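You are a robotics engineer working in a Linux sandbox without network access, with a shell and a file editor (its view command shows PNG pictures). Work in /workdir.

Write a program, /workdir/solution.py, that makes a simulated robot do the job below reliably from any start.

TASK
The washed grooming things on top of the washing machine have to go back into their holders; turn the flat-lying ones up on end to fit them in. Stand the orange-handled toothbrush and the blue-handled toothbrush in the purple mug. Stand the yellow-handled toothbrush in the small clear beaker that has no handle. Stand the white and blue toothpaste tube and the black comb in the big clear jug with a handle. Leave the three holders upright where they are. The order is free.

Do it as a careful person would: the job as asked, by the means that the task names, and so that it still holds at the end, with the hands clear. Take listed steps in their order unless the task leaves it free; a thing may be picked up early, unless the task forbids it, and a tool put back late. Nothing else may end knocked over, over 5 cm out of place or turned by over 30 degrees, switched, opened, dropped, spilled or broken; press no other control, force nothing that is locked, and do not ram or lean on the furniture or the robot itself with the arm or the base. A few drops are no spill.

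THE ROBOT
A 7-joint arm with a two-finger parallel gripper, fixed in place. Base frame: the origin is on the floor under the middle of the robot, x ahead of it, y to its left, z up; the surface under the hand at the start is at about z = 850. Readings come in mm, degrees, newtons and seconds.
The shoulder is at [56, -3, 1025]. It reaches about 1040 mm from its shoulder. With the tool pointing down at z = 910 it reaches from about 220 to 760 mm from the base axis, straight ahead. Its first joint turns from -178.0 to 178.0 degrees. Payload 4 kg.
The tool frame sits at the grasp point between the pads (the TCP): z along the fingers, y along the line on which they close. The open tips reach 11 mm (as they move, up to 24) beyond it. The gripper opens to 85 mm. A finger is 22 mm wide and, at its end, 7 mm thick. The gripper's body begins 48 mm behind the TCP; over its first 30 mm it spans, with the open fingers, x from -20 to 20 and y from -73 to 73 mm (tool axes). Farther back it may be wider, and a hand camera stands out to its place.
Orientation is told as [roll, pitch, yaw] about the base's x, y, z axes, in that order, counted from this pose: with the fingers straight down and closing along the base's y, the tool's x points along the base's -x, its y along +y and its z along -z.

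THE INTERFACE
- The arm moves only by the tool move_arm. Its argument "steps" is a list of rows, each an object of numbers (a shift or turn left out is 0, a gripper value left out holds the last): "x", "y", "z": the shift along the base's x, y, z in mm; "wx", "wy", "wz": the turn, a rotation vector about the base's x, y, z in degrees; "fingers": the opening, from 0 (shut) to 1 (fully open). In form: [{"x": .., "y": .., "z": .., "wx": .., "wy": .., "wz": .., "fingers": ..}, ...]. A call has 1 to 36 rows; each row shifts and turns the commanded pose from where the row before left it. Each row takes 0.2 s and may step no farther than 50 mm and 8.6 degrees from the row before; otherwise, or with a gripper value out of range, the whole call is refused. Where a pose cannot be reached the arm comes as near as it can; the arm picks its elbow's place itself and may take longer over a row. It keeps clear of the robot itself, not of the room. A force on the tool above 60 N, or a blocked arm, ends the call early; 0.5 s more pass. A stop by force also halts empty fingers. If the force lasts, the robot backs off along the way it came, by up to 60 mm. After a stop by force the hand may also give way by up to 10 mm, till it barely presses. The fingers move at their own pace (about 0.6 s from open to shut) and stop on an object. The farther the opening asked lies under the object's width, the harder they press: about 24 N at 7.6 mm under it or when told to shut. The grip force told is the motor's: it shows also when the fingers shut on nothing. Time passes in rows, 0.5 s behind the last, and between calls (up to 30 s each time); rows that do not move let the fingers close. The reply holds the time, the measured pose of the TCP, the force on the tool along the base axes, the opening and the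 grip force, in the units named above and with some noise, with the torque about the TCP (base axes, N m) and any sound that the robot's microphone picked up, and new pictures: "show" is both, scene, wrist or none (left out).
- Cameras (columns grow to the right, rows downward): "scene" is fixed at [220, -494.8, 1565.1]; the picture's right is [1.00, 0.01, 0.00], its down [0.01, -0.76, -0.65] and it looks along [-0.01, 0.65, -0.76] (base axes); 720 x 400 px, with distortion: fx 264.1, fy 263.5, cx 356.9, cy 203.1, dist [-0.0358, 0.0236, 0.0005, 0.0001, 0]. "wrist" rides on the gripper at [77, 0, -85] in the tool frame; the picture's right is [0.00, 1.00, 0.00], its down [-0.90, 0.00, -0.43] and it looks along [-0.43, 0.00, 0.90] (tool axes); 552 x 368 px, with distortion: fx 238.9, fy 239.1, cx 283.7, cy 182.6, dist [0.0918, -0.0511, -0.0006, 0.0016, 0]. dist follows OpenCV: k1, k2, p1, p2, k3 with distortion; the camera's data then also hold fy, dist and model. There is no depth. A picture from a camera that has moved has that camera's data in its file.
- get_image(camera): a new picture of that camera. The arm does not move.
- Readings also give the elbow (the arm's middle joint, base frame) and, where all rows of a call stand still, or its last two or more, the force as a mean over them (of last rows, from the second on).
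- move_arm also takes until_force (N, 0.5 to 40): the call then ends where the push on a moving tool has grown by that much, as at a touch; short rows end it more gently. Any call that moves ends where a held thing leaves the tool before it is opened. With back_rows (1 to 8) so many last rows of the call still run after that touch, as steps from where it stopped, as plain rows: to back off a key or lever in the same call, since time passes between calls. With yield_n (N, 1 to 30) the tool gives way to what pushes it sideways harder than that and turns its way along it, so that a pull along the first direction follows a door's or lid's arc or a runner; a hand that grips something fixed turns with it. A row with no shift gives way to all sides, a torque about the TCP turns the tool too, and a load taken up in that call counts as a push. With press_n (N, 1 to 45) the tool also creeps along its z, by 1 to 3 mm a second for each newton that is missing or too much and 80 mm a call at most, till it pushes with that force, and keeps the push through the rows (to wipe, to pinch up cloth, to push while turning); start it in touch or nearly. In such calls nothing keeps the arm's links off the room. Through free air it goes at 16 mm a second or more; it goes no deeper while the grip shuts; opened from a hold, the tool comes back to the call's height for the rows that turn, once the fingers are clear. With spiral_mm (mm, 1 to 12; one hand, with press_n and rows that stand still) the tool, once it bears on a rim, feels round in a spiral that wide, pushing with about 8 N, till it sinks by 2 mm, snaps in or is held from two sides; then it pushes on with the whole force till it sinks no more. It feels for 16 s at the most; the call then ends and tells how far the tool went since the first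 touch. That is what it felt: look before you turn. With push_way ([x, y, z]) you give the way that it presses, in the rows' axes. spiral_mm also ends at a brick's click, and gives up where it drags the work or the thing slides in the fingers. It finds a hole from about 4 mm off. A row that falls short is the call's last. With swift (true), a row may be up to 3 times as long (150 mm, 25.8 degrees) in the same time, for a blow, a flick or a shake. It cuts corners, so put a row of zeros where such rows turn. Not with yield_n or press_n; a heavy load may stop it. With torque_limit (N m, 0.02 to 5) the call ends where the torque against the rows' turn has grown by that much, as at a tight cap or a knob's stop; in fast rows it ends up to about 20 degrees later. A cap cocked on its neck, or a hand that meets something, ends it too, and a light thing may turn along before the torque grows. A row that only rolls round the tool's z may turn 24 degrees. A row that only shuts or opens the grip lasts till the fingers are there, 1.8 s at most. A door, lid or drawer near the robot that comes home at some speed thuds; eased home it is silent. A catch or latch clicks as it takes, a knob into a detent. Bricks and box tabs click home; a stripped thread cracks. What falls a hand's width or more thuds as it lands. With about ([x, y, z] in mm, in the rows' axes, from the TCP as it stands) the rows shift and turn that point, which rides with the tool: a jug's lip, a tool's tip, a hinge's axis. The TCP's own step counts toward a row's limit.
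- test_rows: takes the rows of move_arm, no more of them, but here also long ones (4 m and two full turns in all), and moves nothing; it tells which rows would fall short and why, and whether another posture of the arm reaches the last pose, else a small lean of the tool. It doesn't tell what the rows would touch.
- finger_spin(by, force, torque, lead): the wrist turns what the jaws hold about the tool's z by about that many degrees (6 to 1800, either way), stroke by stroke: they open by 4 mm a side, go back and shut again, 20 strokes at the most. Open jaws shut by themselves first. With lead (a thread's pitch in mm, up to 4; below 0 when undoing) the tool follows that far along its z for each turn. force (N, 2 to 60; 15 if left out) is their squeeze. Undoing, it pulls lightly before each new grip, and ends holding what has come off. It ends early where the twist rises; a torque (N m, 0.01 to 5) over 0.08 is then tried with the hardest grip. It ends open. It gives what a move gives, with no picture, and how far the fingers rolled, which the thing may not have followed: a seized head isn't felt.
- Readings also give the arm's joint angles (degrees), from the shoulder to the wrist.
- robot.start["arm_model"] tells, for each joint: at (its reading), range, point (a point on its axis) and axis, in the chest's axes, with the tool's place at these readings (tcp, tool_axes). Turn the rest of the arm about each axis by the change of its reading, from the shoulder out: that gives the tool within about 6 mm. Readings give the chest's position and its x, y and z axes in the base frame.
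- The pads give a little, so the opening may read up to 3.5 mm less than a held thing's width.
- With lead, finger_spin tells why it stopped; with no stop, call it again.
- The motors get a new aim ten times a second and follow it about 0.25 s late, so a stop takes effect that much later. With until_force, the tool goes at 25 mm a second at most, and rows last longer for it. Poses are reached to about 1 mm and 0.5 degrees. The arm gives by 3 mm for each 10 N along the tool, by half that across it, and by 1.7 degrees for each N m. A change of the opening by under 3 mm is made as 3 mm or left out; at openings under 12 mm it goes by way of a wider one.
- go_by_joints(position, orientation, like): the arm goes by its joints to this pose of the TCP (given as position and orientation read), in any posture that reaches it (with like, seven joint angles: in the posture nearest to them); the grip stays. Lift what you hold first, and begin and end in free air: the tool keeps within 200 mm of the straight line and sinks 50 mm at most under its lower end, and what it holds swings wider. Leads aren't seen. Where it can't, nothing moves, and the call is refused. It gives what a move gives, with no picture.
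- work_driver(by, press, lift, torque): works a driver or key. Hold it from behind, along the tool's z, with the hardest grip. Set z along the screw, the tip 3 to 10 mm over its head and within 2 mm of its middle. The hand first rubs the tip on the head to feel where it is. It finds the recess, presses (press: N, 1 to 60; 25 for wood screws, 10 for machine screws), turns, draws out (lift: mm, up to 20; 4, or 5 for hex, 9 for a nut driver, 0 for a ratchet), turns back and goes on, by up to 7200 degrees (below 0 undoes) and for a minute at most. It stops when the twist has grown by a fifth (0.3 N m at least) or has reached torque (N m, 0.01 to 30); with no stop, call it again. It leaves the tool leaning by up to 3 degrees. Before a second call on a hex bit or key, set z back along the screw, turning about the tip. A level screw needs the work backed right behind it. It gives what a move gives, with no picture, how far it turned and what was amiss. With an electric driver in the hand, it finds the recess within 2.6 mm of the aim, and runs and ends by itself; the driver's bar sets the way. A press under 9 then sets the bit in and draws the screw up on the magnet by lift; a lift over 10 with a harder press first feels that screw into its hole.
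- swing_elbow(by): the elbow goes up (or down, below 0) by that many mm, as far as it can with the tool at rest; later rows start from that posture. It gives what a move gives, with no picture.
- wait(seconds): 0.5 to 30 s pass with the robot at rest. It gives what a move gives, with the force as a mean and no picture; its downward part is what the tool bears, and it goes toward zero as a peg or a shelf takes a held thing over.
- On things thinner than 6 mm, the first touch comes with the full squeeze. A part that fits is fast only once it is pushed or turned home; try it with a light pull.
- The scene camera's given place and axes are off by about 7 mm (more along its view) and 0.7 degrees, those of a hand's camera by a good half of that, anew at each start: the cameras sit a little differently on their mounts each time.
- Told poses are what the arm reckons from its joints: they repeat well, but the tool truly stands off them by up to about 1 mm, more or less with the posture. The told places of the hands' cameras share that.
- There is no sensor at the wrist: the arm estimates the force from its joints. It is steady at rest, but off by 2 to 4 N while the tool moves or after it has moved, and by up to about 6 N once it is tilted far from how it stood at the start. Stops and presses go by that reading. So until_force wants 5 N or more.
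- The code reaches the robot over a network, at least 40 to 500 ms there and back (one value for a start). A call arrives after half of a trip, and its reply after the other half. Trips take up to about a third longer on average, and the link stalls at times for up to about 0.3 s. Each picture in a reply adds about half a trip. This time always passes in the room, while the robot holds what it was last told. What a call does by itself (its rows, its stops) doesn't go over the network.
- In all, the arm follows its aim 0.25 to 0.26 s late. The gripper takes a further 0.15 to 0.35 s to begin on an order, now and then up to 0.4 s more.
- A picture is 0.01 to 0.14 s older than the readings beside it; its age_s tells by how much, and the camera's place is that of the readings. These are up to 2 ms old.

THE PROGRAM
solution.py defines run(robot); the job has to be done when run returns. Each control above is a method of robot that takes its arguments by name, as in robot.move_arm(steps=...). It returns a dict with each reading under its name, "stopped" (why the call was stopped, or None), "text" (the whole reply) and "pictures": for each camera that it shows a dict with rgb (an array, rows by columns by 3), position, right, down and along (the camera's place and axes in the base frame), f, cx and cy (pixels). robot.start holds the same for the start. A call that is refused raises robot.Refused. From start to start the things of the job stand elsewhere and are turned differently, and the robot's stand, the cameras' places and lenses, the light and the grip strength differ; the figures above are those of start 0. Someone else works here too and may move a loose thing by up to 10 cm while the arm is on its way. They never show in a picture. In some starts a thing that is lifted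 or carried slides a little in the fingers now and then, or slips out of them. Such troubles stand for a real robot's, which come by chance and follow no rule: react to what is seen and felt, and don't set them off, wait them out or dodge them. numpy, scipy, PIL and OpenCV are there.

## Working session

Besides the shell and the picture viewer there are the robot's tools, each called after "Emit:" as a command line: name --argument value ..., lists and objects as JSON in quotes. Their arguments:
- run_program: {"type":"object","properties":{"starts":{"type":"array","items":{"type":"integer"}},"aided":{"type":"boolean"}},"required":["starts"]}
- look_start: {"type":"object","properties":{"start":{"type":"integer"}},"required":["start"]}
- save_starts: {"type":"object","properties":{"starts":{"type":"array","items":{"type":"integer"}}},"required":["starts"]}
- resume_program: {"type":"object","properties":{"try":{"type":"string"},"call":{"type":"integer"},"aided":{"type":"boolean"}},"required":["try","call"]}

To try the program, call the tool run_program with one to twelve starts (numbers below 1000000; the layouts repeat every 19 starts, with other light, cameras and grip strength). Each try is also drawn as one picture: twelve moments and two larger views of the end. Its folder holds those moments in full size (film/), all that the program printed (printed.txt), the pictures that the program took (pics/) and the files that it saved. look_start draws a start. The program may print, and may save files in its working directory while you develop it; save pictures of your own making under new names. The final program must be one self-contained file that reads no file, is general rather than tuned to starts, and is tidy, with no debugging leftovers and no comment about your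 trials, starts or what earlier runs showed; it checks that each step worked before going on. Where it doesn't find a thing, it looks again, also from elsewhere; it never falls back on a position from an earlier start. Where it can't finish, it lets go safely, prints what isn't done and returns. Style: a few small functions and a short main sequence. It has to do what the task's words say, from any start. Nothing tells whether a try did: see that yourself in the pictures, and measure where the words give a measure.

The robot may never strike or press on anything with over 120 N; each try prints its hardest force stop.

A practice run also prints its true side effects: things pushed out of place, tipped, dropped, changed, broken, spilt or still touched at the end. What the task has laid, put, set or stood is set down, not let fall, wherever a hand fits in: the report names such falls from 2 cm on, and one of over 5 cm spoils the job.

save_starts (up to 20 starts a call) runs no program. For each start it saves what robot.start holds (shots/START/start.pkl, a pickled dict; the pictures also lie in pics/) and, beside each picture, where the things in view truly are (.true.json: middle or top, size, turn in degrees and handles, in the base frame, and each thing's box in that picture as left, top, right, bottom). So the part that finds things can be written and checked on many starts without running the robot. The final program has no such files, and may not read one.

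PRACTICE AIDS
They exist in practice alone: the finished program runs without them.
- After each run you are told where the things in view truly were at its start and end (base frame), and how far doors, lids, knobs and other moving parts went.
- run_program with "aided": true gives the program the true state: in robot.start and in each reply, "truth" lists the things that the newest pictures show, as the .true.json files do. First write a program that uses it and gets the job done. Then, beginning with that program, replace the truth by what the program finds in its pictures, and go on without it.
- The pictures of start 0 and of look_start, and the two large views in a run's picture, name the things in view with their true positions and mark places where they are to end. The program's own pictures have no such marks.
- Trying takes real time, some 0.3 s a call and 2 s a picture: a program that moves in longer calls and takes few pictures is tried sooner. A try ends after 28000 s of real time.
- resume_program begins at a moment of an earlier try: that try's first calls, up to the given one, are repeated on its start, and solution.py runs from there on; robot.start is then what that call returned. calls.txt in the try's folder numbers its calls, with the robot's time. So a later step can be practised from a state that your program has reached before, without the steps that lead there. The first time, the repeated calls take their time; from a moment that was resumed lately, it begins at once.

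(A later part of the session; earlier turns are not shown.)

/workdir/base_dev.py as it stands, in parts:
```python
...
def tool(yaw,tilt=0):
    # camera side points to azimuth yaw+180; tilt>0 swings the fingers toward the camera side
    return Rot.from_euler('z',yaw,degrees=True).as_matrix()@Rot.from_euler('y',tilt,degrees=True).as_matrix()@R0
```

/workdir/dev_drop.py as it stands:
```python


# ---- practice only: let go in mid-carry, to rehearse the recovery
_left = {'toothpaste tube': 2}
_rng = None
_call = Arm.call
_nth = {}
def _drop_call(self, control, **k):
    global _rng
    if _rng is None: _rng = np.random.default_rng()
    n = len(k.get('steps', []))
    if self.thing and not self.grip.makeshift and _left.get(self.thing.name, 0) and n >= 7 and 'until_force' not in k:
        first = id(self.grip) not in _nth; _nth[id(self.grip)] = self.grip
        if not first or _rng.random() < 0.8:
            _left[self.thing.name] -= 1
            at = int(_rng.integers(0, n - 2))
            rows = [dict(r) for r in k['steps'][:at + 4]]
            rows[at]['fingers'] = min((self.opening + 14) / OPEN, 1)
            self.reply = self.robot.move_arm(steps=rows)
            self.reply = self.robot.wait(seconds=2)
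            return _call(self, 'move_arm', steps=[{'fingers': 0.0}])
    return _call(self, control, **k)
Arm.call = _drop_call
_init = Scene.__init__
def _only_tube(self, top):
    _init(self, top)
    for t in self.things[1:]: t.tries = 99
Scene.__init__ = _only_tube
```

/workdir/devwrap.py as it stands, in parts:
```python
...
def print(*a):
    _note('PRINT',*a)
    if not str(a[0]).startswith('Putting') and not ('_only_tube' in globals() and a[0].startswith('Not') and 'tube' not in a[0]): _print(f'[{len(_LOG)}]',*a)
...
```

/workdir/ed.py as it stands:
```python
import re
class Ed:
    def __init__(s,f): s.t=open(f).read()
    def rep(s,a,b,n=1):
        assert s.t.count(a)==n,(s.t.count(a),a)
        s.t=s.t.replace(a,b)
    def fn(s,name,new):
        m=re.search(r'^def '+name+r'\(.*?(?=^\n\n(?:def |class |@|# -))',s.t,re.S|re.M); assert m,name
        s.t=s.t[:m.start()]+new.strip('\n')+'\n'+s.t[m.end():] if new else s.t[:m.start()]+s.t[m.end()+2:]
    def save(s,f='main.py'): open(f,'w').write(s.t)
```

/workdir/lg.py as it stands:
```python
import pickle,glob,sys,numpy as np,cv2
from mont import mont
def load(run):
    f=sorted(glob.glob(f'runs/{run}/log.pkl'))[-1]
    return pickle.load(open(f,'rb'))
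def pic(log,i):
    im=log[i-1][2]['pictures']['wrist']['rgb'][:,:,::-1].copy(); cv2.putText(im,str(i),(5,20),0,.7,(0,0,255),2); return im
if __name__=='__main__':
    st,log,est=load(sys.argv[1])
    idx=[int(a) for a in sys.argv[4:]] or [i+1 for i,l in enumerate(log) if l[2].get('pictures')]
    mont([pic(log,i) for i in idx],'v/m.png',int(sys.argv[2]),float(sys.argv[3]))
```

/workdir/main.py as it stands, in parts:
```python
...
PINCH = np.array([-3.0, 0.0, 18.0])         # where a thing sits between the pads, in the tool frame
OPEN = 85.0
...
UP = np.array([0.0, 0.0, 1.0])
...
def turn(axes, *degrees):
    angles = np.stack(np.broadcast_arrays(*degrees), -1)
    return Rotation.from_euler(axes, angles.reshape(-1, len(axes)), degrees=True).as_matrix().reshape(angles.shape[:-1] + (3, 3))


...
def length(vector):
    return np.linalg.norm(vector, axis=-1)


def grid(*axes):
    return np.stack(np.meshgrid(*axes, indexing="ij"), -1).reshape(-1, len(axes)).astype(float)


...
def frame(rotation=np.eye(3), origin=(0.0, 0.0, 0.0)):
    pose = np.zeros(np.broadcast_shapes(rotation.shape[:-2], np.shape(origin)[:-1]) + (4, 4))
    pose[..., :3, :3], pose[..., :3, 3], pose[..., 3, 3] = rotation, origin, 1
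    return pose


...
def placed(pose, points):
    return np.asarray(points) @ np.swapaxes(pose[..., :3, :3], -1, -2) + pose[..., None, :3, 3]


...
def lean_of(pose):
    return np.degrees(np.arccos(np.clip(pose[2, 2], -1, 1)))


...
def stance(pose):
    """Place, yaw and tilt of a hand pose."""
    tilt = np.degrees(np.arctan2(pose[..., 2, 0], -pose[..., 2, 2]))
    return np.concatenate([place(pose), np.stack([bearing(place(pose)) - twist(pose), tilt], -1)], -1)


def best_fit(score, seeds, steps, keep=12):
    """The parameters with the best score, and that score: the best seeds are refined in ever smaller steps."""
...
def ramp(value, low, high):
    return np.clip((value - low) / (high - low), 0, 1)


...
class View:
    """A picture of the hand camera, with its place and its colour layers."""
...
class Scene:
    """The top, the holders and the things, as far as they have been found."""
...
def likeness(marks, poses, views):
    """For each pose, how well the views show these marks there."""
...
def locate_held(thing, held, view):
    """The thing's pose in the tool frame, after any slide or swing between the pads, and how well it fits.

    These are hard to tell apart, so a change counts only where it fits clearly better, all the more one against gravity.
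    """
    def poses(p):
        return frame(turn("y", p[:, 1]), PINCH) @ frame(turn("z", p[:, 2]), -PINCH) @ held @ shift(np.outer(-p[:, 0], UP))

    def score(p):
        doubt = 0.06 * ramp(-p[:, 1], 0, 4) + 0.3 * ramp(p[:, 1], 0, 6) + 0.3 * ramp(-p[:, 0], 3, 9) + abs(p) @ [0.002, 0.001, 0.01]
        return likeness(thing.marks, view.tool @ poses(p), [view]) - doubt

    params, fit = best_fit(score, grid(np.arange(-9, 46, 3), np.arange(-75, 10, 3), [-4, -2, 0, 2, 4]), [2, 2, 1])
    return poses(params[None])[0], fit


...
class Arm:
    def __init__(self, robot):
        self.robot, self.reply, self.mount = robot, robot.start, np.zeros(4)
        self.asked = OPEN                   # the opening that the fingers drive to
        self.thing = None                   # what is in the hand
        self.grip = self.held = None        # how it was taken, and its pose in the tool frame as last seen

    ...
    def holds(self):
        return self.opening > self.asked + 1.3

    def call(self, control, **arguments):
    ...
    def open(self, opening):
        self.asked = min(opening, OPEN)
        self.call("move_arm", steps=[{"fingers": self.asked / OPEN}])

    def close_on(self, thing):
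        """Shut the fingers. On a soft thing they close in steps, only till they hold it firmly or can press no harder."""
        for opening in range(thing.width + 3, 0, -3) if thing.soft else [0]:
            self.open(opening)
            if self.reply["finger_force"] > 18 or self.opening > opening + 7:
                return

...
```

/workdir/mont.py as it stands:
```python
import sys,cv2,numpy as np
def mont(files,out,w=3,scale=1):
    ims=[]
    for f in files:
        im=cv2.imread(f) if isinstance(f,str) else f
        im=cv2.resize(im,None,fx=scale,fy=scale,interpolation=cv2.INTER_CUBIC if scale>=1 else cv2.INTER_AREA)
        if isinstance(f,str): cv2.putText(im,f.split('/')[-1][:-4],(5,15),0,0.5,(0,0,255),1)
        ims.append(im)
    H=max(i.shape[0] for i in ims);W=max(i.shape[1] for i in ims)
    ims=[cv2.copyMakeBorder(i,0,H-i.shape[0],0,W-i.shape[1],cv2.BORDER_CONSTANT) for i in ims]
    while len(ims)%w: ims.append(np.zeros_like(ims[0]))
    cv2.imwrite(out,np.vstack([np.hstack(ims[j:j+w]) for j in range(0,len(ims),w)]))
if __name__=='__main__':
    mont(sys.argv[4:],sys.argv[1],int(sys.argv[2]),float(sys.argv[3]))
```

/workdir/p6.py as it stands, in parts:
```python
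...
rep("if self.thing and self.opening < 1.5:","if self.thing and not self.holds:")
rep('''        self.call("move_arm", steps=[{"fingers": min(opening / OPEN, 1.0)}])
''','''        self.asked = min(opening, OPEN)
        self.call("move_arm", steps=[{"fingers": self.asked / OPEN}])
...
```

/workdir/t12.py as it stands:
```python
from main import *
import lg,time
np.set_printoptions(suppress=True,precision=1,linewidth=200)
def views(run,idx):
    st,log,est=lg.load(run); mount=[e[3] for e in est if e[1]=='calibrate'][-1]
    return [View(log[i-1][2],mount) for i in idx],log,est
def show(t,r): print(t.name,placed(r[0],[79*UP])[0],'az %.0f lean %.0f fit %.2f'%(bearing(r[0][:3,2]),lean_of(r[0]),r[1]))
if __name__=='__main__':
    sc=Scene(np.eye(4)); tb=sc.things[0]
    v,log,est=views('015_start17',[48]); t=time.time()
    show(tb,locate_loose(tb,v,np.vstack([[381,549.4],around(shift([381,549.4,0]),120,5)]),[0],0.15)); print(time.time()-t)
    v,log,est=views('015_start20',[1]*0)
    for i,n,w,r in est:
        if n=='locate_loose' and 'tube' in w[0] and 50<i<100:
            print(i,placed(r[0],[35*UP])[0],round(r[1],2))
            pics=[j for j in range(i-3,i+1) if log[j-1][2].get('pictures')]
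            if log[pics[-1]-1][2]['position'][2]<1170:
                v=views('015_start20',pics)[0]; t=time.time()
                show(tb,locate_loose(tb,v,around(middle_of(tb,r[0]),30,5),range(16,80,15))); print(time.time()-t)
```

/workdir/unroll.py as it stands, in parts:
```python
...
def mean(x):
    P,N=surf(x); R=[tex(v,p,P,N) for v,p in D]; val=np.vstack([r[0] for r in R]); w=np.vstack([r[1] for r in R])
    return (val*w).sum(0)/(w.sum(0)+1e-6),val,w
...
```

```bash
cd /workdir && cat evh.py; cat sl.py; ls runs | tr '\n' ' '; du -sh runs; df -h . | tail -1; python3 - <<EOF
import lg
st,log,est=lg.load('026_start24')
for i in range(44,50): print(i+1, log[i][1].get('steps',[{}])[0], log[i][2]['time_s'], log[i][2]['width'], log[i][2]['finger_force'])
print(log[46][2]['text'][:600])
print(log[87][2]['truth'][:3])
st,log,est=lg.load('026_start28')
for i in range(43,50): print(i+1, log[i][1].get('steps',[{}])[0], log[i][2]['time_s'], log[i][2]['width'], log[i][2]['finger_force'])
EOF
```

```text
from ds import *
from per import *
wrap=lambda a,p=360:(a+p/2)%p-p/2
n='measuring jug'
H=np.array([[54,116],[64,113],[75,109],[84,100],[87,88],[87,76],[86,64],[80,52],[68,45],[55,41.]])
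def handle(pose,views):
    yaws=np.arange(0,360,4.); out=toward(yaws)[:,None]
    pts=pose[:3,3]+out*H[:,:1]+UP*H[:,1:]; tg=np.gradient(pts,axis=1)/10
    R=[]
    for v in views:
        side=np.cross(tg,pts-v.eye); side*=5/np.linalg.norm(side,axis=-1,keepdims=True)
        R+=[line_reading(v,pts+k*side,tg,False) for k in (-1,1)]
    sc=pooled(R); return yaws,sc
for s in range(19):
    V,T,m=views(s); out=f'{s:2d}'
    P=frame(origin=[*axis(T,n),850])
    for vs in (V[:4],V[4:6],V[:6],V):
        y,sc=handle(P,vs); b=y[sc.argmax()]
        out+=f" ({wrap(b-T[n]['yaw']-180):4.0f} {sc.max():.2f} {sc[abs(wrap(y-b))>25].max():.2f})"
    print(out)
"""per carry: the true pose of the held thing in the tool frame over time"""
import lg,sys,numpy as np
from main import tool_pose,place,length,stance
N=('toothbrush','comb','mint paste tube')
for run in sys.argv[1:]:
    st,log=lg.load(run)[:2]; holding=False; out=[]
    for i,(n,k,r) in enumerate(log):
        f=k.get('steps',[{}])[0].get('fingers')
        if f is not None and r['width']>85*f+1.5 and (f==0 or log[i+1][1].get('steps',[{}])[0].get('fingers') is None): holding=True; ask=85*f; t0=r['time_s']; ref=None; name=None; w0=r['width']; line=''
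        elif holding and (f is not None or r['width']<ask+1.3): 
            holding=False; out.append(f"{name} w{w0:.0f} {r['time_s']-t0:.0f}s{line}"+(f' LOST@{i+1}' if r['width']<ask+1.3 else ''))
        if holding:
            P=tool_pose(r); c=[(length(place(P)-t['centre']),t) for t in r['truth'] if t['name'] in N and (name is None or t['name']==name)]
            if c:
                d,t=min(c,key=lambda x:x[0]); name=t['name']; q=(np.array(t['centre'])-place(P))@P[:3,:3]
                if ref is None: ref=q
                if length(q-ref)>2.5: line+=f" [{i+1} +{r['time_s']-t0:.1f}s d{(q-ref).round().astype(int).tolist()} w{r['width']}]"; ref=q
    print(run,'; '.join(out))
002_start0 003_start0 003_start1 003_start2 003_start3 003_start4 003_start5 003_start6 003_start7 003_start8 003_start9 004_start10 004_start11 004_start12 004_start13 004_start14 004_start15 004_start16 004_start17 004_start18 005_start0 006_start0 007_start0 007_start1 008_start0 008_start1 009_start2 009_start3 009_start4 009_start5 009_start6 009_start7 010_start0 010_start1 010_start4 010_start6 011_start1 012_start6 013_start10 013_start11 013_start12 013_start13 013_start8 013_start9 014_start10 014_start11 014_start12 014_start14 014_start15 014_start9 015_start16 015_start17 015_start18 015_start19 015_start20 015_start21 015_start22 015_start23 016_start16 016_start20 016_start23 017_start20 018_start20 019_start16 019_start20 019_start23 020_start16 020_start20 020_start23 020_start6 021_start17 021_start24 021_start26 021_start27 021_start28 021_start29 022_start13 022_start16 022_start20 023_start17 023_start24 023_start26 023_start27 023_start28 023_start29 024_start24 025_start29 026_start11 026_start23 026_start24 026_start28 026_start4 026_start6 5.8G	runs
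/dev/vda        252G  7.2G   74G   9% /
45 {'x': 0.045950133596534215, 'y': 0.0019731208017219615, 'z': -3.81071507159254, 'wx': -0.12735955035221594, 'wy': 0.019294582454663388, 'wz': -0.017855922890928123} 127.2 77.9 0.0
46 {'fingers': 0.5294117647058824} 128.6 45.2 0.2
47 {'fingers': 0.49411764705882355} 130.0 38.9 25.1
48 {'fingers': 0.6458823529411765} 131.0 55.4 0.1
49 {'x': -10.181517855114521, 'y': 2.9155962418642503, 'z': 4.893577815006438, 'wx': -0.08063306116144792, 'wy': 0.023149252078959553, 'wz': -3.758179934816684e-15} 132.4 55.4 0.0
50 {'x': 0.0, 'y': 0.0, 'z': 24.86309923085207, 'wx': -0.08059253530400125, 'wy': 0.023289947989512685, 'wz': 3.2269941785922325e-14} 134.5 55.4 0.0
time_s: 130.0
position: [539.2, 524.8, 985.0]
orientation: [0.1, -64.7, -16.1]
ft_force: [0.4, 2.6, -0.5]
mean force: [0.59, 2.52, -1.03]
ft_torque: [-0.22, -0.05, -0.29]
width: 38.9
finger_force: 25.1
joint angles: [66.1, 58.0, -11.1, 57.8, 76.2, 81.7, 66.3]
elbow: [208.9, 323.1, 1249.1]
joints allow a turn about the tool's z of: [300.0, -110.0]
chest position: [0.1, -0.0, 1024.8]
chest axes: [[1.0, 0.0, 0.0], [0.0, 1.0, 0.0], [0.0, 0.0, 1.0]]
[{'name': 'toothbrush', 'centre': [454.0, 71.0, 856.0], 'size': [12.0, 17.0, 184.0], 'yaw': 68.0, 'tilt': 90, 'foot_top_z': [850.0, 862.0]}, {'name': 'purple tooth mug', 'centre': [363.0, 339.0, 894.0], 'size': [76.0, 72.0, 88.0], 'yaw': 144.0, 'tilt': 0, 'foot_top_z': [850.0, 938.0]}, {'name': 'toothbrush', 'centre': [523.0, 129.0, 856.0], 'size': [12.0, 17.0, 184.0], 'yaw': 68.0, 'tilt': 90, 'foot_top_z': [850.0, 862.0]}]
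44 {'x': 0.010252689387641567, 'y': 0.002392664208457518, 'z': -3.726226552146727, 'wx': -0.04479888426630223, 'wy': 0.13465524318942854, 'wz': 0.007365330786471333} 129.1 78.0 0.0
45 {'fingers': 0.5294117647058824} 130.8 45.5 1.4
46 {'fingers': 0.49411764705882355} 133.1 40.8 0.1
47 {'fingers': 0.4588235294117647} 134.9 42.5 10.7
48 {'fingers': 0.4235294117647059} 136.9 40.8 17.2
49 {'fingers': 0.38823529411764707} 138.2 40.0 28.3
50 {'x': 0.0, 'y': 0.0, 'z': 10.0, 'wx': 0.10395920123372608, 'wy': -0.26144615500361923, 'wz': -3.085411540277882e-14} 140.4 40.0 25.4
```

```bash
cd /workdir && cat > t22.py <<'EOF'
"""cache of held looks with truth"""
from t12 import *
import glob,pickle,os
out=[]
for d in sorted(glob.glob('runs/01[3-9]_*')+glob.glob('runs/02*')):
    run=d[5:]
    if not os.path.exists(d+'/log.pkl'): continue
    L=lg.load(run)
    if len(L)<3: continue
    st,log,est=L
    mount=[e[3] for e in est if e[1]=='calibrate']
    if not mount: continue
    for i,n,w,r in est:
        if n!='locate_held' or not log[i-1][2].get('pictures') or 'truth' not in log[i-1][2]: continue
        g=[r2 for j,n2,w2,r2 in est if n2=='plan_grip' and j<=i]
        if not g: continue
        rep=log[i-1][2]; key={'toothpaste tube':'mint paste tube','comb':'comb'}.get(w[0],'toothbrush')
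        T=[t for t in rep['truth'] if t['name']==key]
        if not T: continue
        T=min(T,key=lambda t:length(np.array(t['centre'])-rep['position']))
        rep={k:rep[k] for k in ('position','orientation','width','pictures')}
        out.append((run,i,w[0],rep,mount[-1],g[-1][1],T))
pickle.dump(out,open('held.pkl','wb')); print(len(out), {n:sum(o[2]==n for o in out) for n in set(o[2] for o in out)})
EOF
python3 t22.py
cat > t23.py <<'EOF'
from main import *
import pickle,sys,main
np.set_printoptions(suppress=True,precision=1,linewidth=200)
H=pickle.load(open('held.pkl','rb')); S={t.name:t for t in Scene(np.eye(4)).things}
LEN={'toothpaste tube':158,'comb':160}
def evaluate(f,names,verbose=4):
    rows=[]
    for run,i,name,rep,mount,held,T in H:
        if not any(n in name for n in names): continue
        th=S[name]; v=View(rep,mount); h,fit=f(th,held,v); L=LEN.get(name,184)
        c=lambda P:placed(v.tool@P,[L/2*UP])[0]
        e,e0=length(c(h)-T['centre']),length(c(held)-T['centre'])
        ang=np.degrees(Rotation.from_matrix(h[:3,:3]@held[:3,:3].T).magnitude())
        sw=np.degrees(np.arccos(np.clip(h[:3,2]@held[:3,2],-1,1)))
        rows.append((e,e0,fit,sw))
        if e>verbose or fit<th.faint_fit*1.5 and 'tube' in name: print(run,i,name[:8],'w',rep['width'],'tilt %.0f'%stance(v.tool)[4],'err %.1f (plan %.1f) fit %.2f swing %.0f'%(e,e0,fit,sw),'lean est %.0f true %.0f'%(lean_of(v.tool@h),T['tilt']))
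    r=np.array(rows); print(len(r),'mean err',r[:,0].mean().round(2),'p90',np.percentile(r[:,0],90).round(1),'min fit %.3f'%r[:,2].min(),'median fit %.2f'%np.median(r[:,2]))
if __name__=='__main__':
    evaluate(locate_held,sys.argv[1:],7)
EOF
time python3 t23.py tube
```

```text
354 {'toothpaste tube': 111, 'yellow toothbrush': 63, 'blue toothbrush': 62, 'orange toothbrush': 60, 'comb': 58}
013_start12 42 toothpas w 38.0 tilt -65 err 16.4 (plan 7.5) fit 0.49 swing 8 lean est 8 true 0
013_start12 85 toothpas w 37.6 tilt -65 err 26.8 (plan 9.2) fit 0.49 swing 13 lean est 13 true 0
013_start12 128 toothpas w 37.2 tilt -65 err 12.0 (plan 10.3) fit 0.49 swing 3 lean est 3 true 1
013_start12 132 toothpas w 37.2 tilt -68 err 12.9 (plan 11.3) fit 0.48 swing 4 lean est 5 true 2
013_start8 43 toothpas w 40.8 tilt -45 err 8.6 (plan 5.8) fit 0.74 swing 2 lean est 2 true 0
013_start8 47 toothpas w 40.4 tilt -46 err 8.9 (plan 5.7) fit 0.74 swing 2 lean est 4 true 1
015_start21 43 toothpas w 40.1 tilt -45 err 7.0 (plan 4.5) fit 0.76 swing 2 lean est 2 true 1
015_start23 90 toothpas w 38.4 tilt -76 err 14.3 (plan 4.6) fit 0.60 swing 16 lean est 6 true 9
015_start23 92 toothpas w 38.4 tilt -65 err 14.8 (plan 4.5) fit 0.68 swing 16 lean est 4 true 19
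021_start17 306 toothpas w 39.2 tilt 10 err 10.2 (plan 5.4) fit 0.73 swing 11 lean est 84 true 95
021_start24 92 toothpas w 34.3 tilt 10 err 26.1 (plan 3.2) fit 0.60 swing 29 lean est 66 true 95
021_start24 136 toothpas w 34.3 tilt 10 err 12.1 (plan 4.6) fit 0.61 swing 14 lean est 80 true 95
021_start28 356 toothpas w 38.8 tilt 10 err 10.3 (plan 5.0) fit 0.74 swing 12 lean est 83 true 95
021_start28 488 toothpas w 38.8 tilt 10 err 11.0 (plan 4.2) fit 0.75 swing 13 lean est 82 true 95
021_start29 339 toothpas w 39.6 tilt 10 err 7.7 (plan 5.8) fit 0.66 swing 16 lean est 79 true 89
023_start24 48 toothpas w 35.6 tilt -65 err 20.3 (plan 4.6) fit 0.49 swing 19 lean est 19 true 1
023_start24 91 toothpas w 35.3 tilt -65 err 9.2 (plan 2.8) fit 0.48 swing 7 lean est 7 true 1
023_start24 93 toothpas w 35.3 tilt -55 err 9.7 (plan 2.8) fit 0.50 swing 7 lean est 3 true 10
026_start24 88 toothpas w 39.9 tilt -65 err 19.9 (plan 2.7) fit 0.61 swing 18 lean est 18 true 1
026_start24 131 toothpas w 38.3 tilt -65 err 17.8 (plan 4.1) fit 0.58 swing 18 lean est 17 true 1
026_start24 173 toothpas w 39.6 tilt -65 err 18.8 (plan 3.7) fit 0.60 swing 18 lean est 18 true 0
111 mean err 5.38 p90 12.0 min fit 0.266 median fit 0.66
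real	0m20.266s
user	0m19.954s
sys	0m0.500s
```

```bash
cd /workdir && cat > t24.py <<'EOF'
from t23 import *
def make(rollw,rolls,nom):
    def f(thing, held, view):
        def poses(p):
            return frame(turn("y", p[:, 1]), PINCH) @ frame(turn("z", p[:, 2]), -PINCH) @ held @ frame(turn("z", p[:, 3]), np.outer(-p[:, 0], UP))
        squeezed = np.diag([1, min(view.opening / nom, 1) if thing.soft and abs(held[1, 1]) > 0.7 else 1, 1, 1])
        def score(p):
            doubt = 0.06 * ramp(-p[:, 1], 0, 4) + 0.3 * ramp(p[:, 1], 0, 6) + 0.3 * ramp(-p[:, 0], 3, 9) + abs(p) @ [0.002, 0.001, 0.01, rollw]
            return likeness(thing.marks, view.tool @ poses(p) @ squeezed, [view]) - doubt
        params, fit = best_fit(score, grid(np.arange(-9, 46, 3), np.arange(-75, 10, 3), [-4, -2, 0, 2, 4], rolls), [2, 2, 1, 4*(len(rolls)>1)])
        return poses(params[None])[0], fit
    return f
if __name__=='__main__':
  for a in [(0.001,[0],45),(0.001,[-10,0,10],45),(0.001,[-10,0,10],44)]:
    print(a); evaluate(make(*a),['tube'],7)
EOF
time python3 t24.py
```

```text
(0.001, [0], 45)
013_start12 42 toothpas w 38.0 tilt -65 err 9.6 (plan 7.5) fit 0.64 swing 3 lean est 3 true 0
013_start12 85 toothpas w 37.6 tilt -65 err 10.6 (plan 9.2) fit 0.67 swing 1 lean est 1 true 0
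013_start12 128 toothpas w 37.2 tilt -65 err 11.8 (plan 10.3) fit 0.67 swing 1 lean est 1 true 1
013_start12 132 toothpas w 37.2 tilt -68 err 12.5 (plan 11.3) fit 0.62 swing 2 lean est 4 true 2
013_start8 43 toothpas w 40.8 tilt -45 err 8.1 (plan 5.8) fit 0.81 swing 2 lean est 2 true 0
013_start8 47 toothpas w 40.4 tilt -46 err 7.8 (plan 5.7) fit 0.82 swing 1 lean est 3 true 1
022_start20 50 toothpas w 39.9 tilt -55 err 7.1 (plan 6.2) fit 0.84 swing 0 lean est 0 true 0
111 mean err 3.71 p90 6.0 min fit 0.266 median fit 0.80
(0.001, [-10, 0, 10], 45)
013_start12 42 toothpas w 38.0 tilt -65 err 8.9 (plan 7.5) fit 0.79 swing 0 lean est 0 true 0
013_start12 85 toothpas w 37.6 tilt -65 err 10.2 (plan 9.2) fit 0.77 swing 0 lean est 0 true 0
013_start12 128 toothpas w 37.2 tilt -65 err 11.5 (plan 10.3) fit 0.77 swing 0 lean est 0 true 1
013_start12 132 toothpas w 37.2 tilt -68 err 12.2 (plan 11.3) fit 0.74 swing 0 lean est 3 true 2
013_start8 43 toothpas w 40.8 tilt -45 err 7.0 (plan 5.8) fit 0.85 swing 0 lean est 1 true 0
013_start8 47 toothpas w 40.4 tilt -46 err 7.1 (plan 5.7) fit 0.85 swing 1 lean est 2 true 1
022_start20 50 toothpas w 39.9 tilt -55 err 7.1 (plan 6.2) fit 0.84 swing 0 lean est 0 true 0
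111 mean err 3.61 p90 5.2 min fit 0.492 median fit 0.82
(0.001, [-10, 0, 10], 44)
013_start12 42 toothpas w 38.0 tilt -65 err 8.7 (plan 7.5) fit 0.79 swing 1 lean est 1 true 0
013_start12 85 toothpas w 37.6 tilt -65 err 10.1 (plan 9.2) fit 0.77 swing 0 lean est 0 true 0
013_start12 128 toothpas w 37.2 tilt -65 err 11.8 (plan 10.3) fit 0.78 swing 0 lean est 0 true 1
013_start12 132 toothpas w 37.2 tilt -68 err 12.4 (plan 11.3) fit 0.77 swing 0 lean est 3 true 2
013_start8 43 toothpas w 40.8 tilt -45 err 7.3 (plan 5.8) fit 0.85 swing 1 lean est 1 true 0
013_start8 47 toothpas w 40.4 tilt -46 err 7.1 (plan 5.7) fit 0.86 swing 1 lean est 2 true 1
022_start20 50 toothpas w 39.9 tilt -55 err 7.2 (plan 6.2) fit 0.82 swing 0 lean est 0 true 0
111 mean err 3.62 p90 5.5 min fit 0.492 median fit 0.82
real	2m25.234s
user	2m19.234s
sys	0m6.117s
```

```bash
cd /workdir && cat > p7.py <<'EOF'
from ed import Ed
e=Ed('main_v6.py')
e.rep('''        self.asked = OPEN                   # the opening that the fingers drive to
''','')
e.rep('''        return self.opening > self.asked + 1.3
''','''        return self.reply["finger_force"] > 2.5 and self.opening > 1.5
''')
e.rep('''        self.asked = min(opening, OPEN)
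        self.call("move_arm", steps=[{"fingers": self.asked / OPEN}])
''','''        self.call("move_arm", steps=[{"fingers": min(opening / OPEN, 1.0)}])
''')
e.rep('''            self.open(opening)
            if self.reply["finger_force"] > 18''','''            self.open(opening)
            self.call("wait", seconds=0.5)
            if self.reply["finger_force"] > 18''')
e.rep('''    These are hard to tell apart, so a change counts only where it fits clearly better, all the more one against gravity.
    """
''','''    These are hard to tell apart, so a change counts only where it fits clearly better, all the more one against gravity.
    A soft thing that is held by its edges is narrower than it was.
    """
    narrowed = np.diag([1, view.opening / (thing.width + 3) if thing.soft and abs(held[1, 1]) > 0.7 else 1, 1, 1])

''')
e.rep('''view.tool @ poses(p), [view]) - doubt''','''view.tool @ poses(p) @ narrowed, [view]) - doubt''')
e.save()
EOF
python3 p7.py && python3 t23.py tube comb brush; cat main.py dev_drop.py devwrap.py > solution.py; python3 -c "import solution"
```

```text
013_start12 42 toothpas w 38.0 tilt -65 err 9.6 (plan 7.5) fit 0.64 swing 3 lean est 3 true 0
013_start12 85 toothpas w 37.6 tilt -65 err 10.6 (plan 9.2) fit 0.67 swing 1 lean est 1 true 0
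013_start12 128 toothpas w 37.2 tilt -65 err 11.8 (plan 10.3) fit 0.67 swing 1 lean est 1 true 1
013_start12 132 toothpas w 37.2 tilt -68 err 12.5 (plan 11.3) fit 0.62 swing 2 lean est 4 true 2
013_start8 43 toothpas w 40.8 tilt -45 err 8.1 (plan 5.8) fit 0.81 swing 2 lean est 2 true 0
013_start8 47 toothpas w 40.4 tilt -46 err 7.8 (plan 5.7) fit 0.82 swing 1 lean est 3 true 1
022_start20 50 toothpas w 39.9 tilt -55 err 7.1 (plan 6.2) fit 0.84 swing 0 lean est 0 true 0
354 mean err 4.15 p90 5.8 min fit 0.266 median fit 0.73
```

Emit:
run_program --starts '[24,26,28,27]' --aided true

```text
start 24: the program ran to its end; ended at 510 s after 219 calls; force stops 0; side effects: none; picture: runs/027_start24/film.png
truly, at the start (base frame, mm): toothbrush middle [454.0, 71.0, 856.0], turned 68.0 degrees; purple tooth mug middle [363.0, 339.0, 894.0], turned 144.0 degrees; toothbrush middle [523.0, 129.0, 856.0], turned 68.0 degrees; mint paste tube middle [553.0, 521.0, 929.0], turned 60.0 degrees; measuring jug middle [618.0, 349.0, 913.0], turned 148.0 degrees; comb middle [318.0, 495.0, 852.0], turned 121.0 degrees; toothbrush middle [321.0, 260.0, 856.0], turned 68.0 degrees; rinsing beaker middle [218.0, 463.0, 893.0], turned 52.0 degrees; mouthwash bottle cap middle [601.0, -134.0, 1051.0], turned -45.0 degrees; mouthwash bottle middle [601.0, -134.0, 974.0], turned -45.0 degrees; cold cream jar lid middle [686.0, -63.0, 939.0], turned -35.0 degrees; cold cream jar middle [686.0, -63.0, 916.0], turned -35.0 degrees
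truly, at the end (base frame, mm): toothbrush middle [454.0, 71.0, 856.0], turned 68.0 degrees; purple tooth mug middle [358.0, 343.0, 894.0], turned 146.0 degrees; toothbrush middle [523.0, 129.0, 856.0], turned 68.0 degrees; mint paste tube middle [608.0, 359.0, 933.0], turned -89.0 degrees; measuring jug middle [618.0, 349.0, 913.0], turned 148.0 degrees; comb middle [318.0, 495.0, 852.0], turned 121.0 degrees; toothbrush middle [321.0, 260.0, 856.0], turned 68.0 degrees; rinsing beaker middle [218.0, 463.0, 893.0], turned 52.0 degrees; hair wax jar lid middle [474.0, 545.0, 883.0], turned -45.0 degrees
truly, parts that move: washing machine programme dial turns from 0 (shut) to 300 (open) degrees: 0 at the start, 0 to 0 on the way, 0 at the end; washer tap lever turns from 0 (shut) to 90 (open) degrees: 90 at the start, 90 to 90 on the way, 90 at the end; washing machine soap drawer slides from 0 (shut) to 160 (open) mm: 0 at the start, 0 to 0 on the way, 0 at the end; hand soap bottle pump slides from 0 (shut) to 13 (open) mm: -0 at the start, -0 to -0 on the way, -0 at the end; ultrasonic cleaner lid turns from 0 (shut) to 100 (open) degrees: -0 at the start, -0 to -0 on the way, -0 at the end
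[62] Setback: it slipped out of the fingers.

start 26: the program ran to its end; ended at 856 s after 370 calls; force stops 0; side effects: none; picture: runs/027_start26/film.png
truly, at the start (base frame, mm): toothbrush middle [454.0, 71.0, 856.0], turned 67.0 degrees; purple tooth mug middle [561.0, 438.0, 894.0], turned 157.0 degrees; toothbrush middle [523.0, 128.0, 856.0], turned 67.0 degrees; mint paste tube middle [220.0, 450.0, 929.0], turned -121.0 degrees; measuring jug middle [617.0, 278.0, 913.0], turned -106.0 degrees; comb middle [384.0, 502.0, 852.0], turned -53.0 degrees; toothbrush middle [321.0, 260.0, 856.0], turned 67.0 degrees; rinsing beaker middle [474.0, 347.0, 893.0], turned 157.0 degrees; washing machine soap drawer middle [164.0, 369.0, 747.0], slid to 0.0 (shut 0.0, open 160.0)
truly, at the end (base frame, mm): toothbrush middle [454.0, 71.0, 856.0], turned 67.0 degrees; purple tooth mug middle [561.0, 438.0, 894.0], turned 157.0 degrees; toothbrush middle [522.0, 127.0, 856.0], turned 65.0 degrees; mint paste tube middle [617.0, 265.0, 933.0], turned -43.0 degrees; measuring jug middle [617.0, 278.0, 913.0], turned -106.0 degrees; comb middle [384.0, 502.0, 852.0], turned -53.0 degrees; toothbrush middle [321.0, 260.0, 856.0], turned 67.0 degrees; rinsing beaker middle [474.0, 347.0, 893.0], turned 157.0 degrees; hair wax jar lid middle [474.0, 544.0, 883.0], turned -45.0 degrees
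truly, parts that move: washing machine soap drawer slides from 0 (shut) to 160 (open) mm: 0 at the start, 0 to 0 on the way, 0 at the end; washer tap lever turns from 0 (shut) to 90 (open) degrees: 90 at the start, 90 to 90 on the way, 90 at the end; hand soap bottle pump slides from 0 (shut) to 13 (open) mm: -0 at the start, -0 to -0 on the way, -0 at the end; ultrasonic cleaner lid turns from 0 (shut) to 100 (open) degrees: -0 at the start, -0 to -0 on the way, -0 at the end; washing machine programme dial turns from 0 (shut) to 300 (open) degrees: 0 at the start, 0 to 0 on the way, 0 at the end
[59] Setback: it slipped out of the fingers.
[110] Setback: it slipped out of the fingers.
[198] Setback: it slipped out of the fingers.
[251] Setback: it slipped out of the fingers.

start 28: the program ran to its end; ended at 658 s after 258 calls; force stops 0; side effects: none; picture: runs/027_start28/film.png
truly, at the start (base frame, mm): toothbrush middle [418.0, 106.0, 856.0], turned 68.0 degrees; purple tooth mug middle [565.0, 538.0, 894.0], turned 43.0 degrees; toothbrush middle [487.0, 164.0, 856.0], turned 68.0 degrees; mint paste tube middle [286.0, 490.0, 929.0], turned -162.0 degrees; measuring jug middle [586.0, 344.0, 913.0], turned 112.0 degrees; comb middle [422.0, 379.0, 852.0], turned -151.0 degrees; toothbrush middle [286.0, 295.0, 856.0], turned 68.0 degrees; rinsing beaker middle [132.0, 438.0, 893.0], turned 2.0 degrees; washing machine soap drawer middle [128.0, 405.0, 747.0], slid to 0.0 (shut 0.0, open 160.0)
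truly, at the end (base frame, mm): toothbrush middle [418.0, 106.0, 856.0], turned 68.0 degrees; purple tooth mug middle [565.0, 538.0, 894.0], turned 43.0 degrees; toothbrush middle [487.0, 164.0, 856.0], turned 68.0 degrees; mint paste tube middle [593.0, 365.0, 933.0], turned -86.0 degrees; measuring jug middle [591.0, 348.0, 913.0], turned 113.0 degrees; comb middle [422.0, 379.0, 852.0], turned -151.0 degrees; toothbrush middle [286.0, 295.0, 856.0], turned 68.0 degrees; rinsing beaker middle [132.0, 438.0, 893.0], turned 2.0 degrees; hair wax jar lid middle [438.0, 580.0, 883.0], turned -45.0 degrees
truly, parts that move: washing machine soap drawer slides from 0 (shut) to 160 (open) mm: 0 at the start, 0 to 0 on the way, 0 at the end; washer tap lever turns from 0 (shut) to 90 (open) degrees: 90 at the start, 90 to 90 on the way, 90 at the end; washing machine programme dial turns from 0 (shut) to 300 (open) degrees: 0 at the start, 0 to 0 on the way, 0 at the end; hand soap bottle pump slides from 0 (shut) to 13 (open) mm: -0 at the start, -0 to -0 on the way, -0 at the end; ultrasonic cleaner lid turns from 0 (shut) to 100 (open) degrees: -0 at the start, -0 to -0 on the way, -0 at the end; ultrasonic cleaner start button slides from 0 (shut) to 3 (open) mm: -0 at the start, -0 to -0 on the way, -0 at the end
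[57] Setback: it slipped out of the fingers.
[112] Setback: it slipped out of the fingers.

start 27: the program ran to its end; ended at 1660 s after 497 calls; force stops 0; side effects: mint paste on the floor; picture: runs/027_start27/film.png
truly, at the start (base frame, mm): toothbrush middle [454.0, 71.0, 856.0], turned 68.0 degrees; purple tooth mug middle [478.0, 434.0, 894.0], turned -143.0 degrees; toothbrush middle [523.0, 129.0, 856.0], turned 68.0 degrees; mint paste tube middle [565.0, 533.0, 929.0], turned -177.0 degrees; measuring jug middle [601.0, 366.0, 913.0], turned -109.0 degrees; comb middle [400.0, 346.0, 852.0], turned 137.0 degrees; toothbrush middle [321.0, 260.0, 856.0], turned 68.0 degrees; rinsing beaker middle [285.0, 505.0, 893.0], turned 39.0 degrees; washing machine programme dial middle [222.0, 166.0, 760.0], turned to 0.0 degrees (shut 0.0, open 300.0); hair wax jar lid middle [474.0, 545.0, 883.0], turned -45.0 degrees
truly, at the end (base frame, mm): toothbrush middle [454.0, 71.0, 856.0], turned 68.0 degrees; purple tooth mug middle [475.0, 436.0, 894.0], turned -142.0 degrees; toothbrush middle [523.0, 129.0, 856.0], turned 68.0 degrees; measuring jug middle [601.0, 366.0, 913.0], turned -108.0 degrees; comb middle [401.0, 348.0, 852.0], turned 138.0 degrees; toothbrush middle [321.0, 260.0, 856.0], turned 68.0 degrees; rinsing beaker middle [285.0, 505.0, 893.0], turned 39.0 degrees; hair wax jar lid middle [474.0, 545.0, 883.0], turned -45.0 degrees
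truly, parts that move: washing machine programme dial turns from 0 (shut) to 300 (open) degrees: 0 at the start, 0 to 0 on the way, 0 at the end; washing machine soap drawer slides from 0 (shut) to 160 (open) mm: 0 at the start, 0 to 0 on the way, 0 at the end; washer tap lever turns from 0 (shut) to 90 (open) degrees: 90 at the start, 90 to 90 on the way, 90 at the end; hand soap bottle pump slides from 0 (shut) to 13 (open) mm: -0 at the start, -0 to -0 on the way, -0 at the end; washing machine power button slides from 0 (shut) to 3 (open) mm: -0 at the start, -0 to -0 on the way, -0 at the end
[53] Setback: it slipped out of the fingers.
[164] Setback: it slipped out of the fingers.
[234] Setback: it is no longer where it was.
[497] Not done: the toothpaste tube is not standing in the jug.
```

```bash
cd /workdir && cat ev.py tr.py && python3 ev.py 027_start27 | cut -c1-400 | head -40
```

```text
"""ev.py RUN...: state of tube and holders at each setback"""
import lg,sys,re,numpy as np
from main import tool_pose,stance
SH={'purple tooth mug':'mug','mint paste tube':'tube','measuring jug':'jug','rinsing beaker':'beak'}
for run in sys.argv[1:]:
    st,log,est=lg.load(run); rs=[st]+[l[2] for l in log]; last={t['name']:t for t in st['truth']}
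    for l in open(f'runs/{run}/printed.txt'):
        m=re.match(r'\[(\d+)\] Setback: (.*)',l)
        if not m: continue
        i=int(m[1]); now={t['name']:t for r in rs[:i+14] for t in r.get('truth',[])}; out=[]
        for n in SH:
            a,b=last.get(n),now.get(n)
            if a and b and (np.linalg.norm(np.subtract(a['centre'],b['centre']))>3 or abs((a['yaw']-b['yaw']+180)%360-180)>5):
                out.append(f"{SH[n]} {[int(x) for x in b['centre']]} y{b['yaw']:.0f} t{b['tilt']}")
        last=now
        print(run[4:],i,m[2][:14],stance(tool_pose(rs[i])).round().astype(int).tolist(),'; '.join(out))
"""tr.py RUN [a b]: calls, estimates and changes of the truth"""
import lg,sys,re,numpy as np
run=sys.argv[1]; a,b=(int(sys.argv[2]),int(sys.argv[3])) if len(sys.argv)>3 else (0,9999)
mode=sys.argv[4] if len(sys.argv)>4 else 'all'
st,log,est=lg.load(run)
SH={'toothbrush':'br','purple tooth mug':'mug','mint paste tube':'tube','measuring jug':'jug','comb':'comb','rinsing beaker':'beak','hair wax jar':'wax'}
lines={}
for l in open(f'runs/{run}/dbg.txt'):
    m=re.match(r'\[(\d+) \d+s\]\s+(.*)',l)
    if m:
        t=m[2].replace('move_arm','mv').replace('toothbrush','').replace('toothpaste ','').replace('locate_','').replace(': the force on the tool changed by as much','')
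        t=re.sub(r' +',' ',re.sub(r'\(\d+\.\ds\)','',t))
        if mode=='est' and re.match(r'mv|go_by',t) and 'stopped' not in t: continue
        if mode!='j': t=re.sub(r'j \[.*?\] ','',t)
        lines.setdefault(int(m[1]),[]).append(t[:170])
seen=set()
for i,r in enumerate([st]+[l[2] for l in log]):
    out=[]
    for t in r.get('truth',[]):
        if t['name'] in SH:
            k=(t['name'],*t['centre'],t['tilt'])
            if not any(q[0]==k[0] and max(abs(x-y) for x,y in zip(q[1:],k[1:]))<2 for q in seen):
                seen.add(k); out.append(f"{SH[t['name']]} {[int(x) for x in t['centre']]} y{t['yaw']:.0f} t{t['tilt']}")
    if a<=i<=b:
        for l in lines.get(i,[]): print(i,l)
        if out: print(i,'    TRUE','; '.join(out))
start27 53 it slipped out [496, 296, 1092, -278, -52] mug [475, 436, 894] y-142 t0; tube [561, 503, 862] y164 t95
start27 164 it slipped out [591, 338, 1132, -294, -51] tube [422, 368, 862] y47 t95
start27 234 it is no longe [198, 349, 1038, -20, -45] tube [-150, 574, 12] y-110 t95
```

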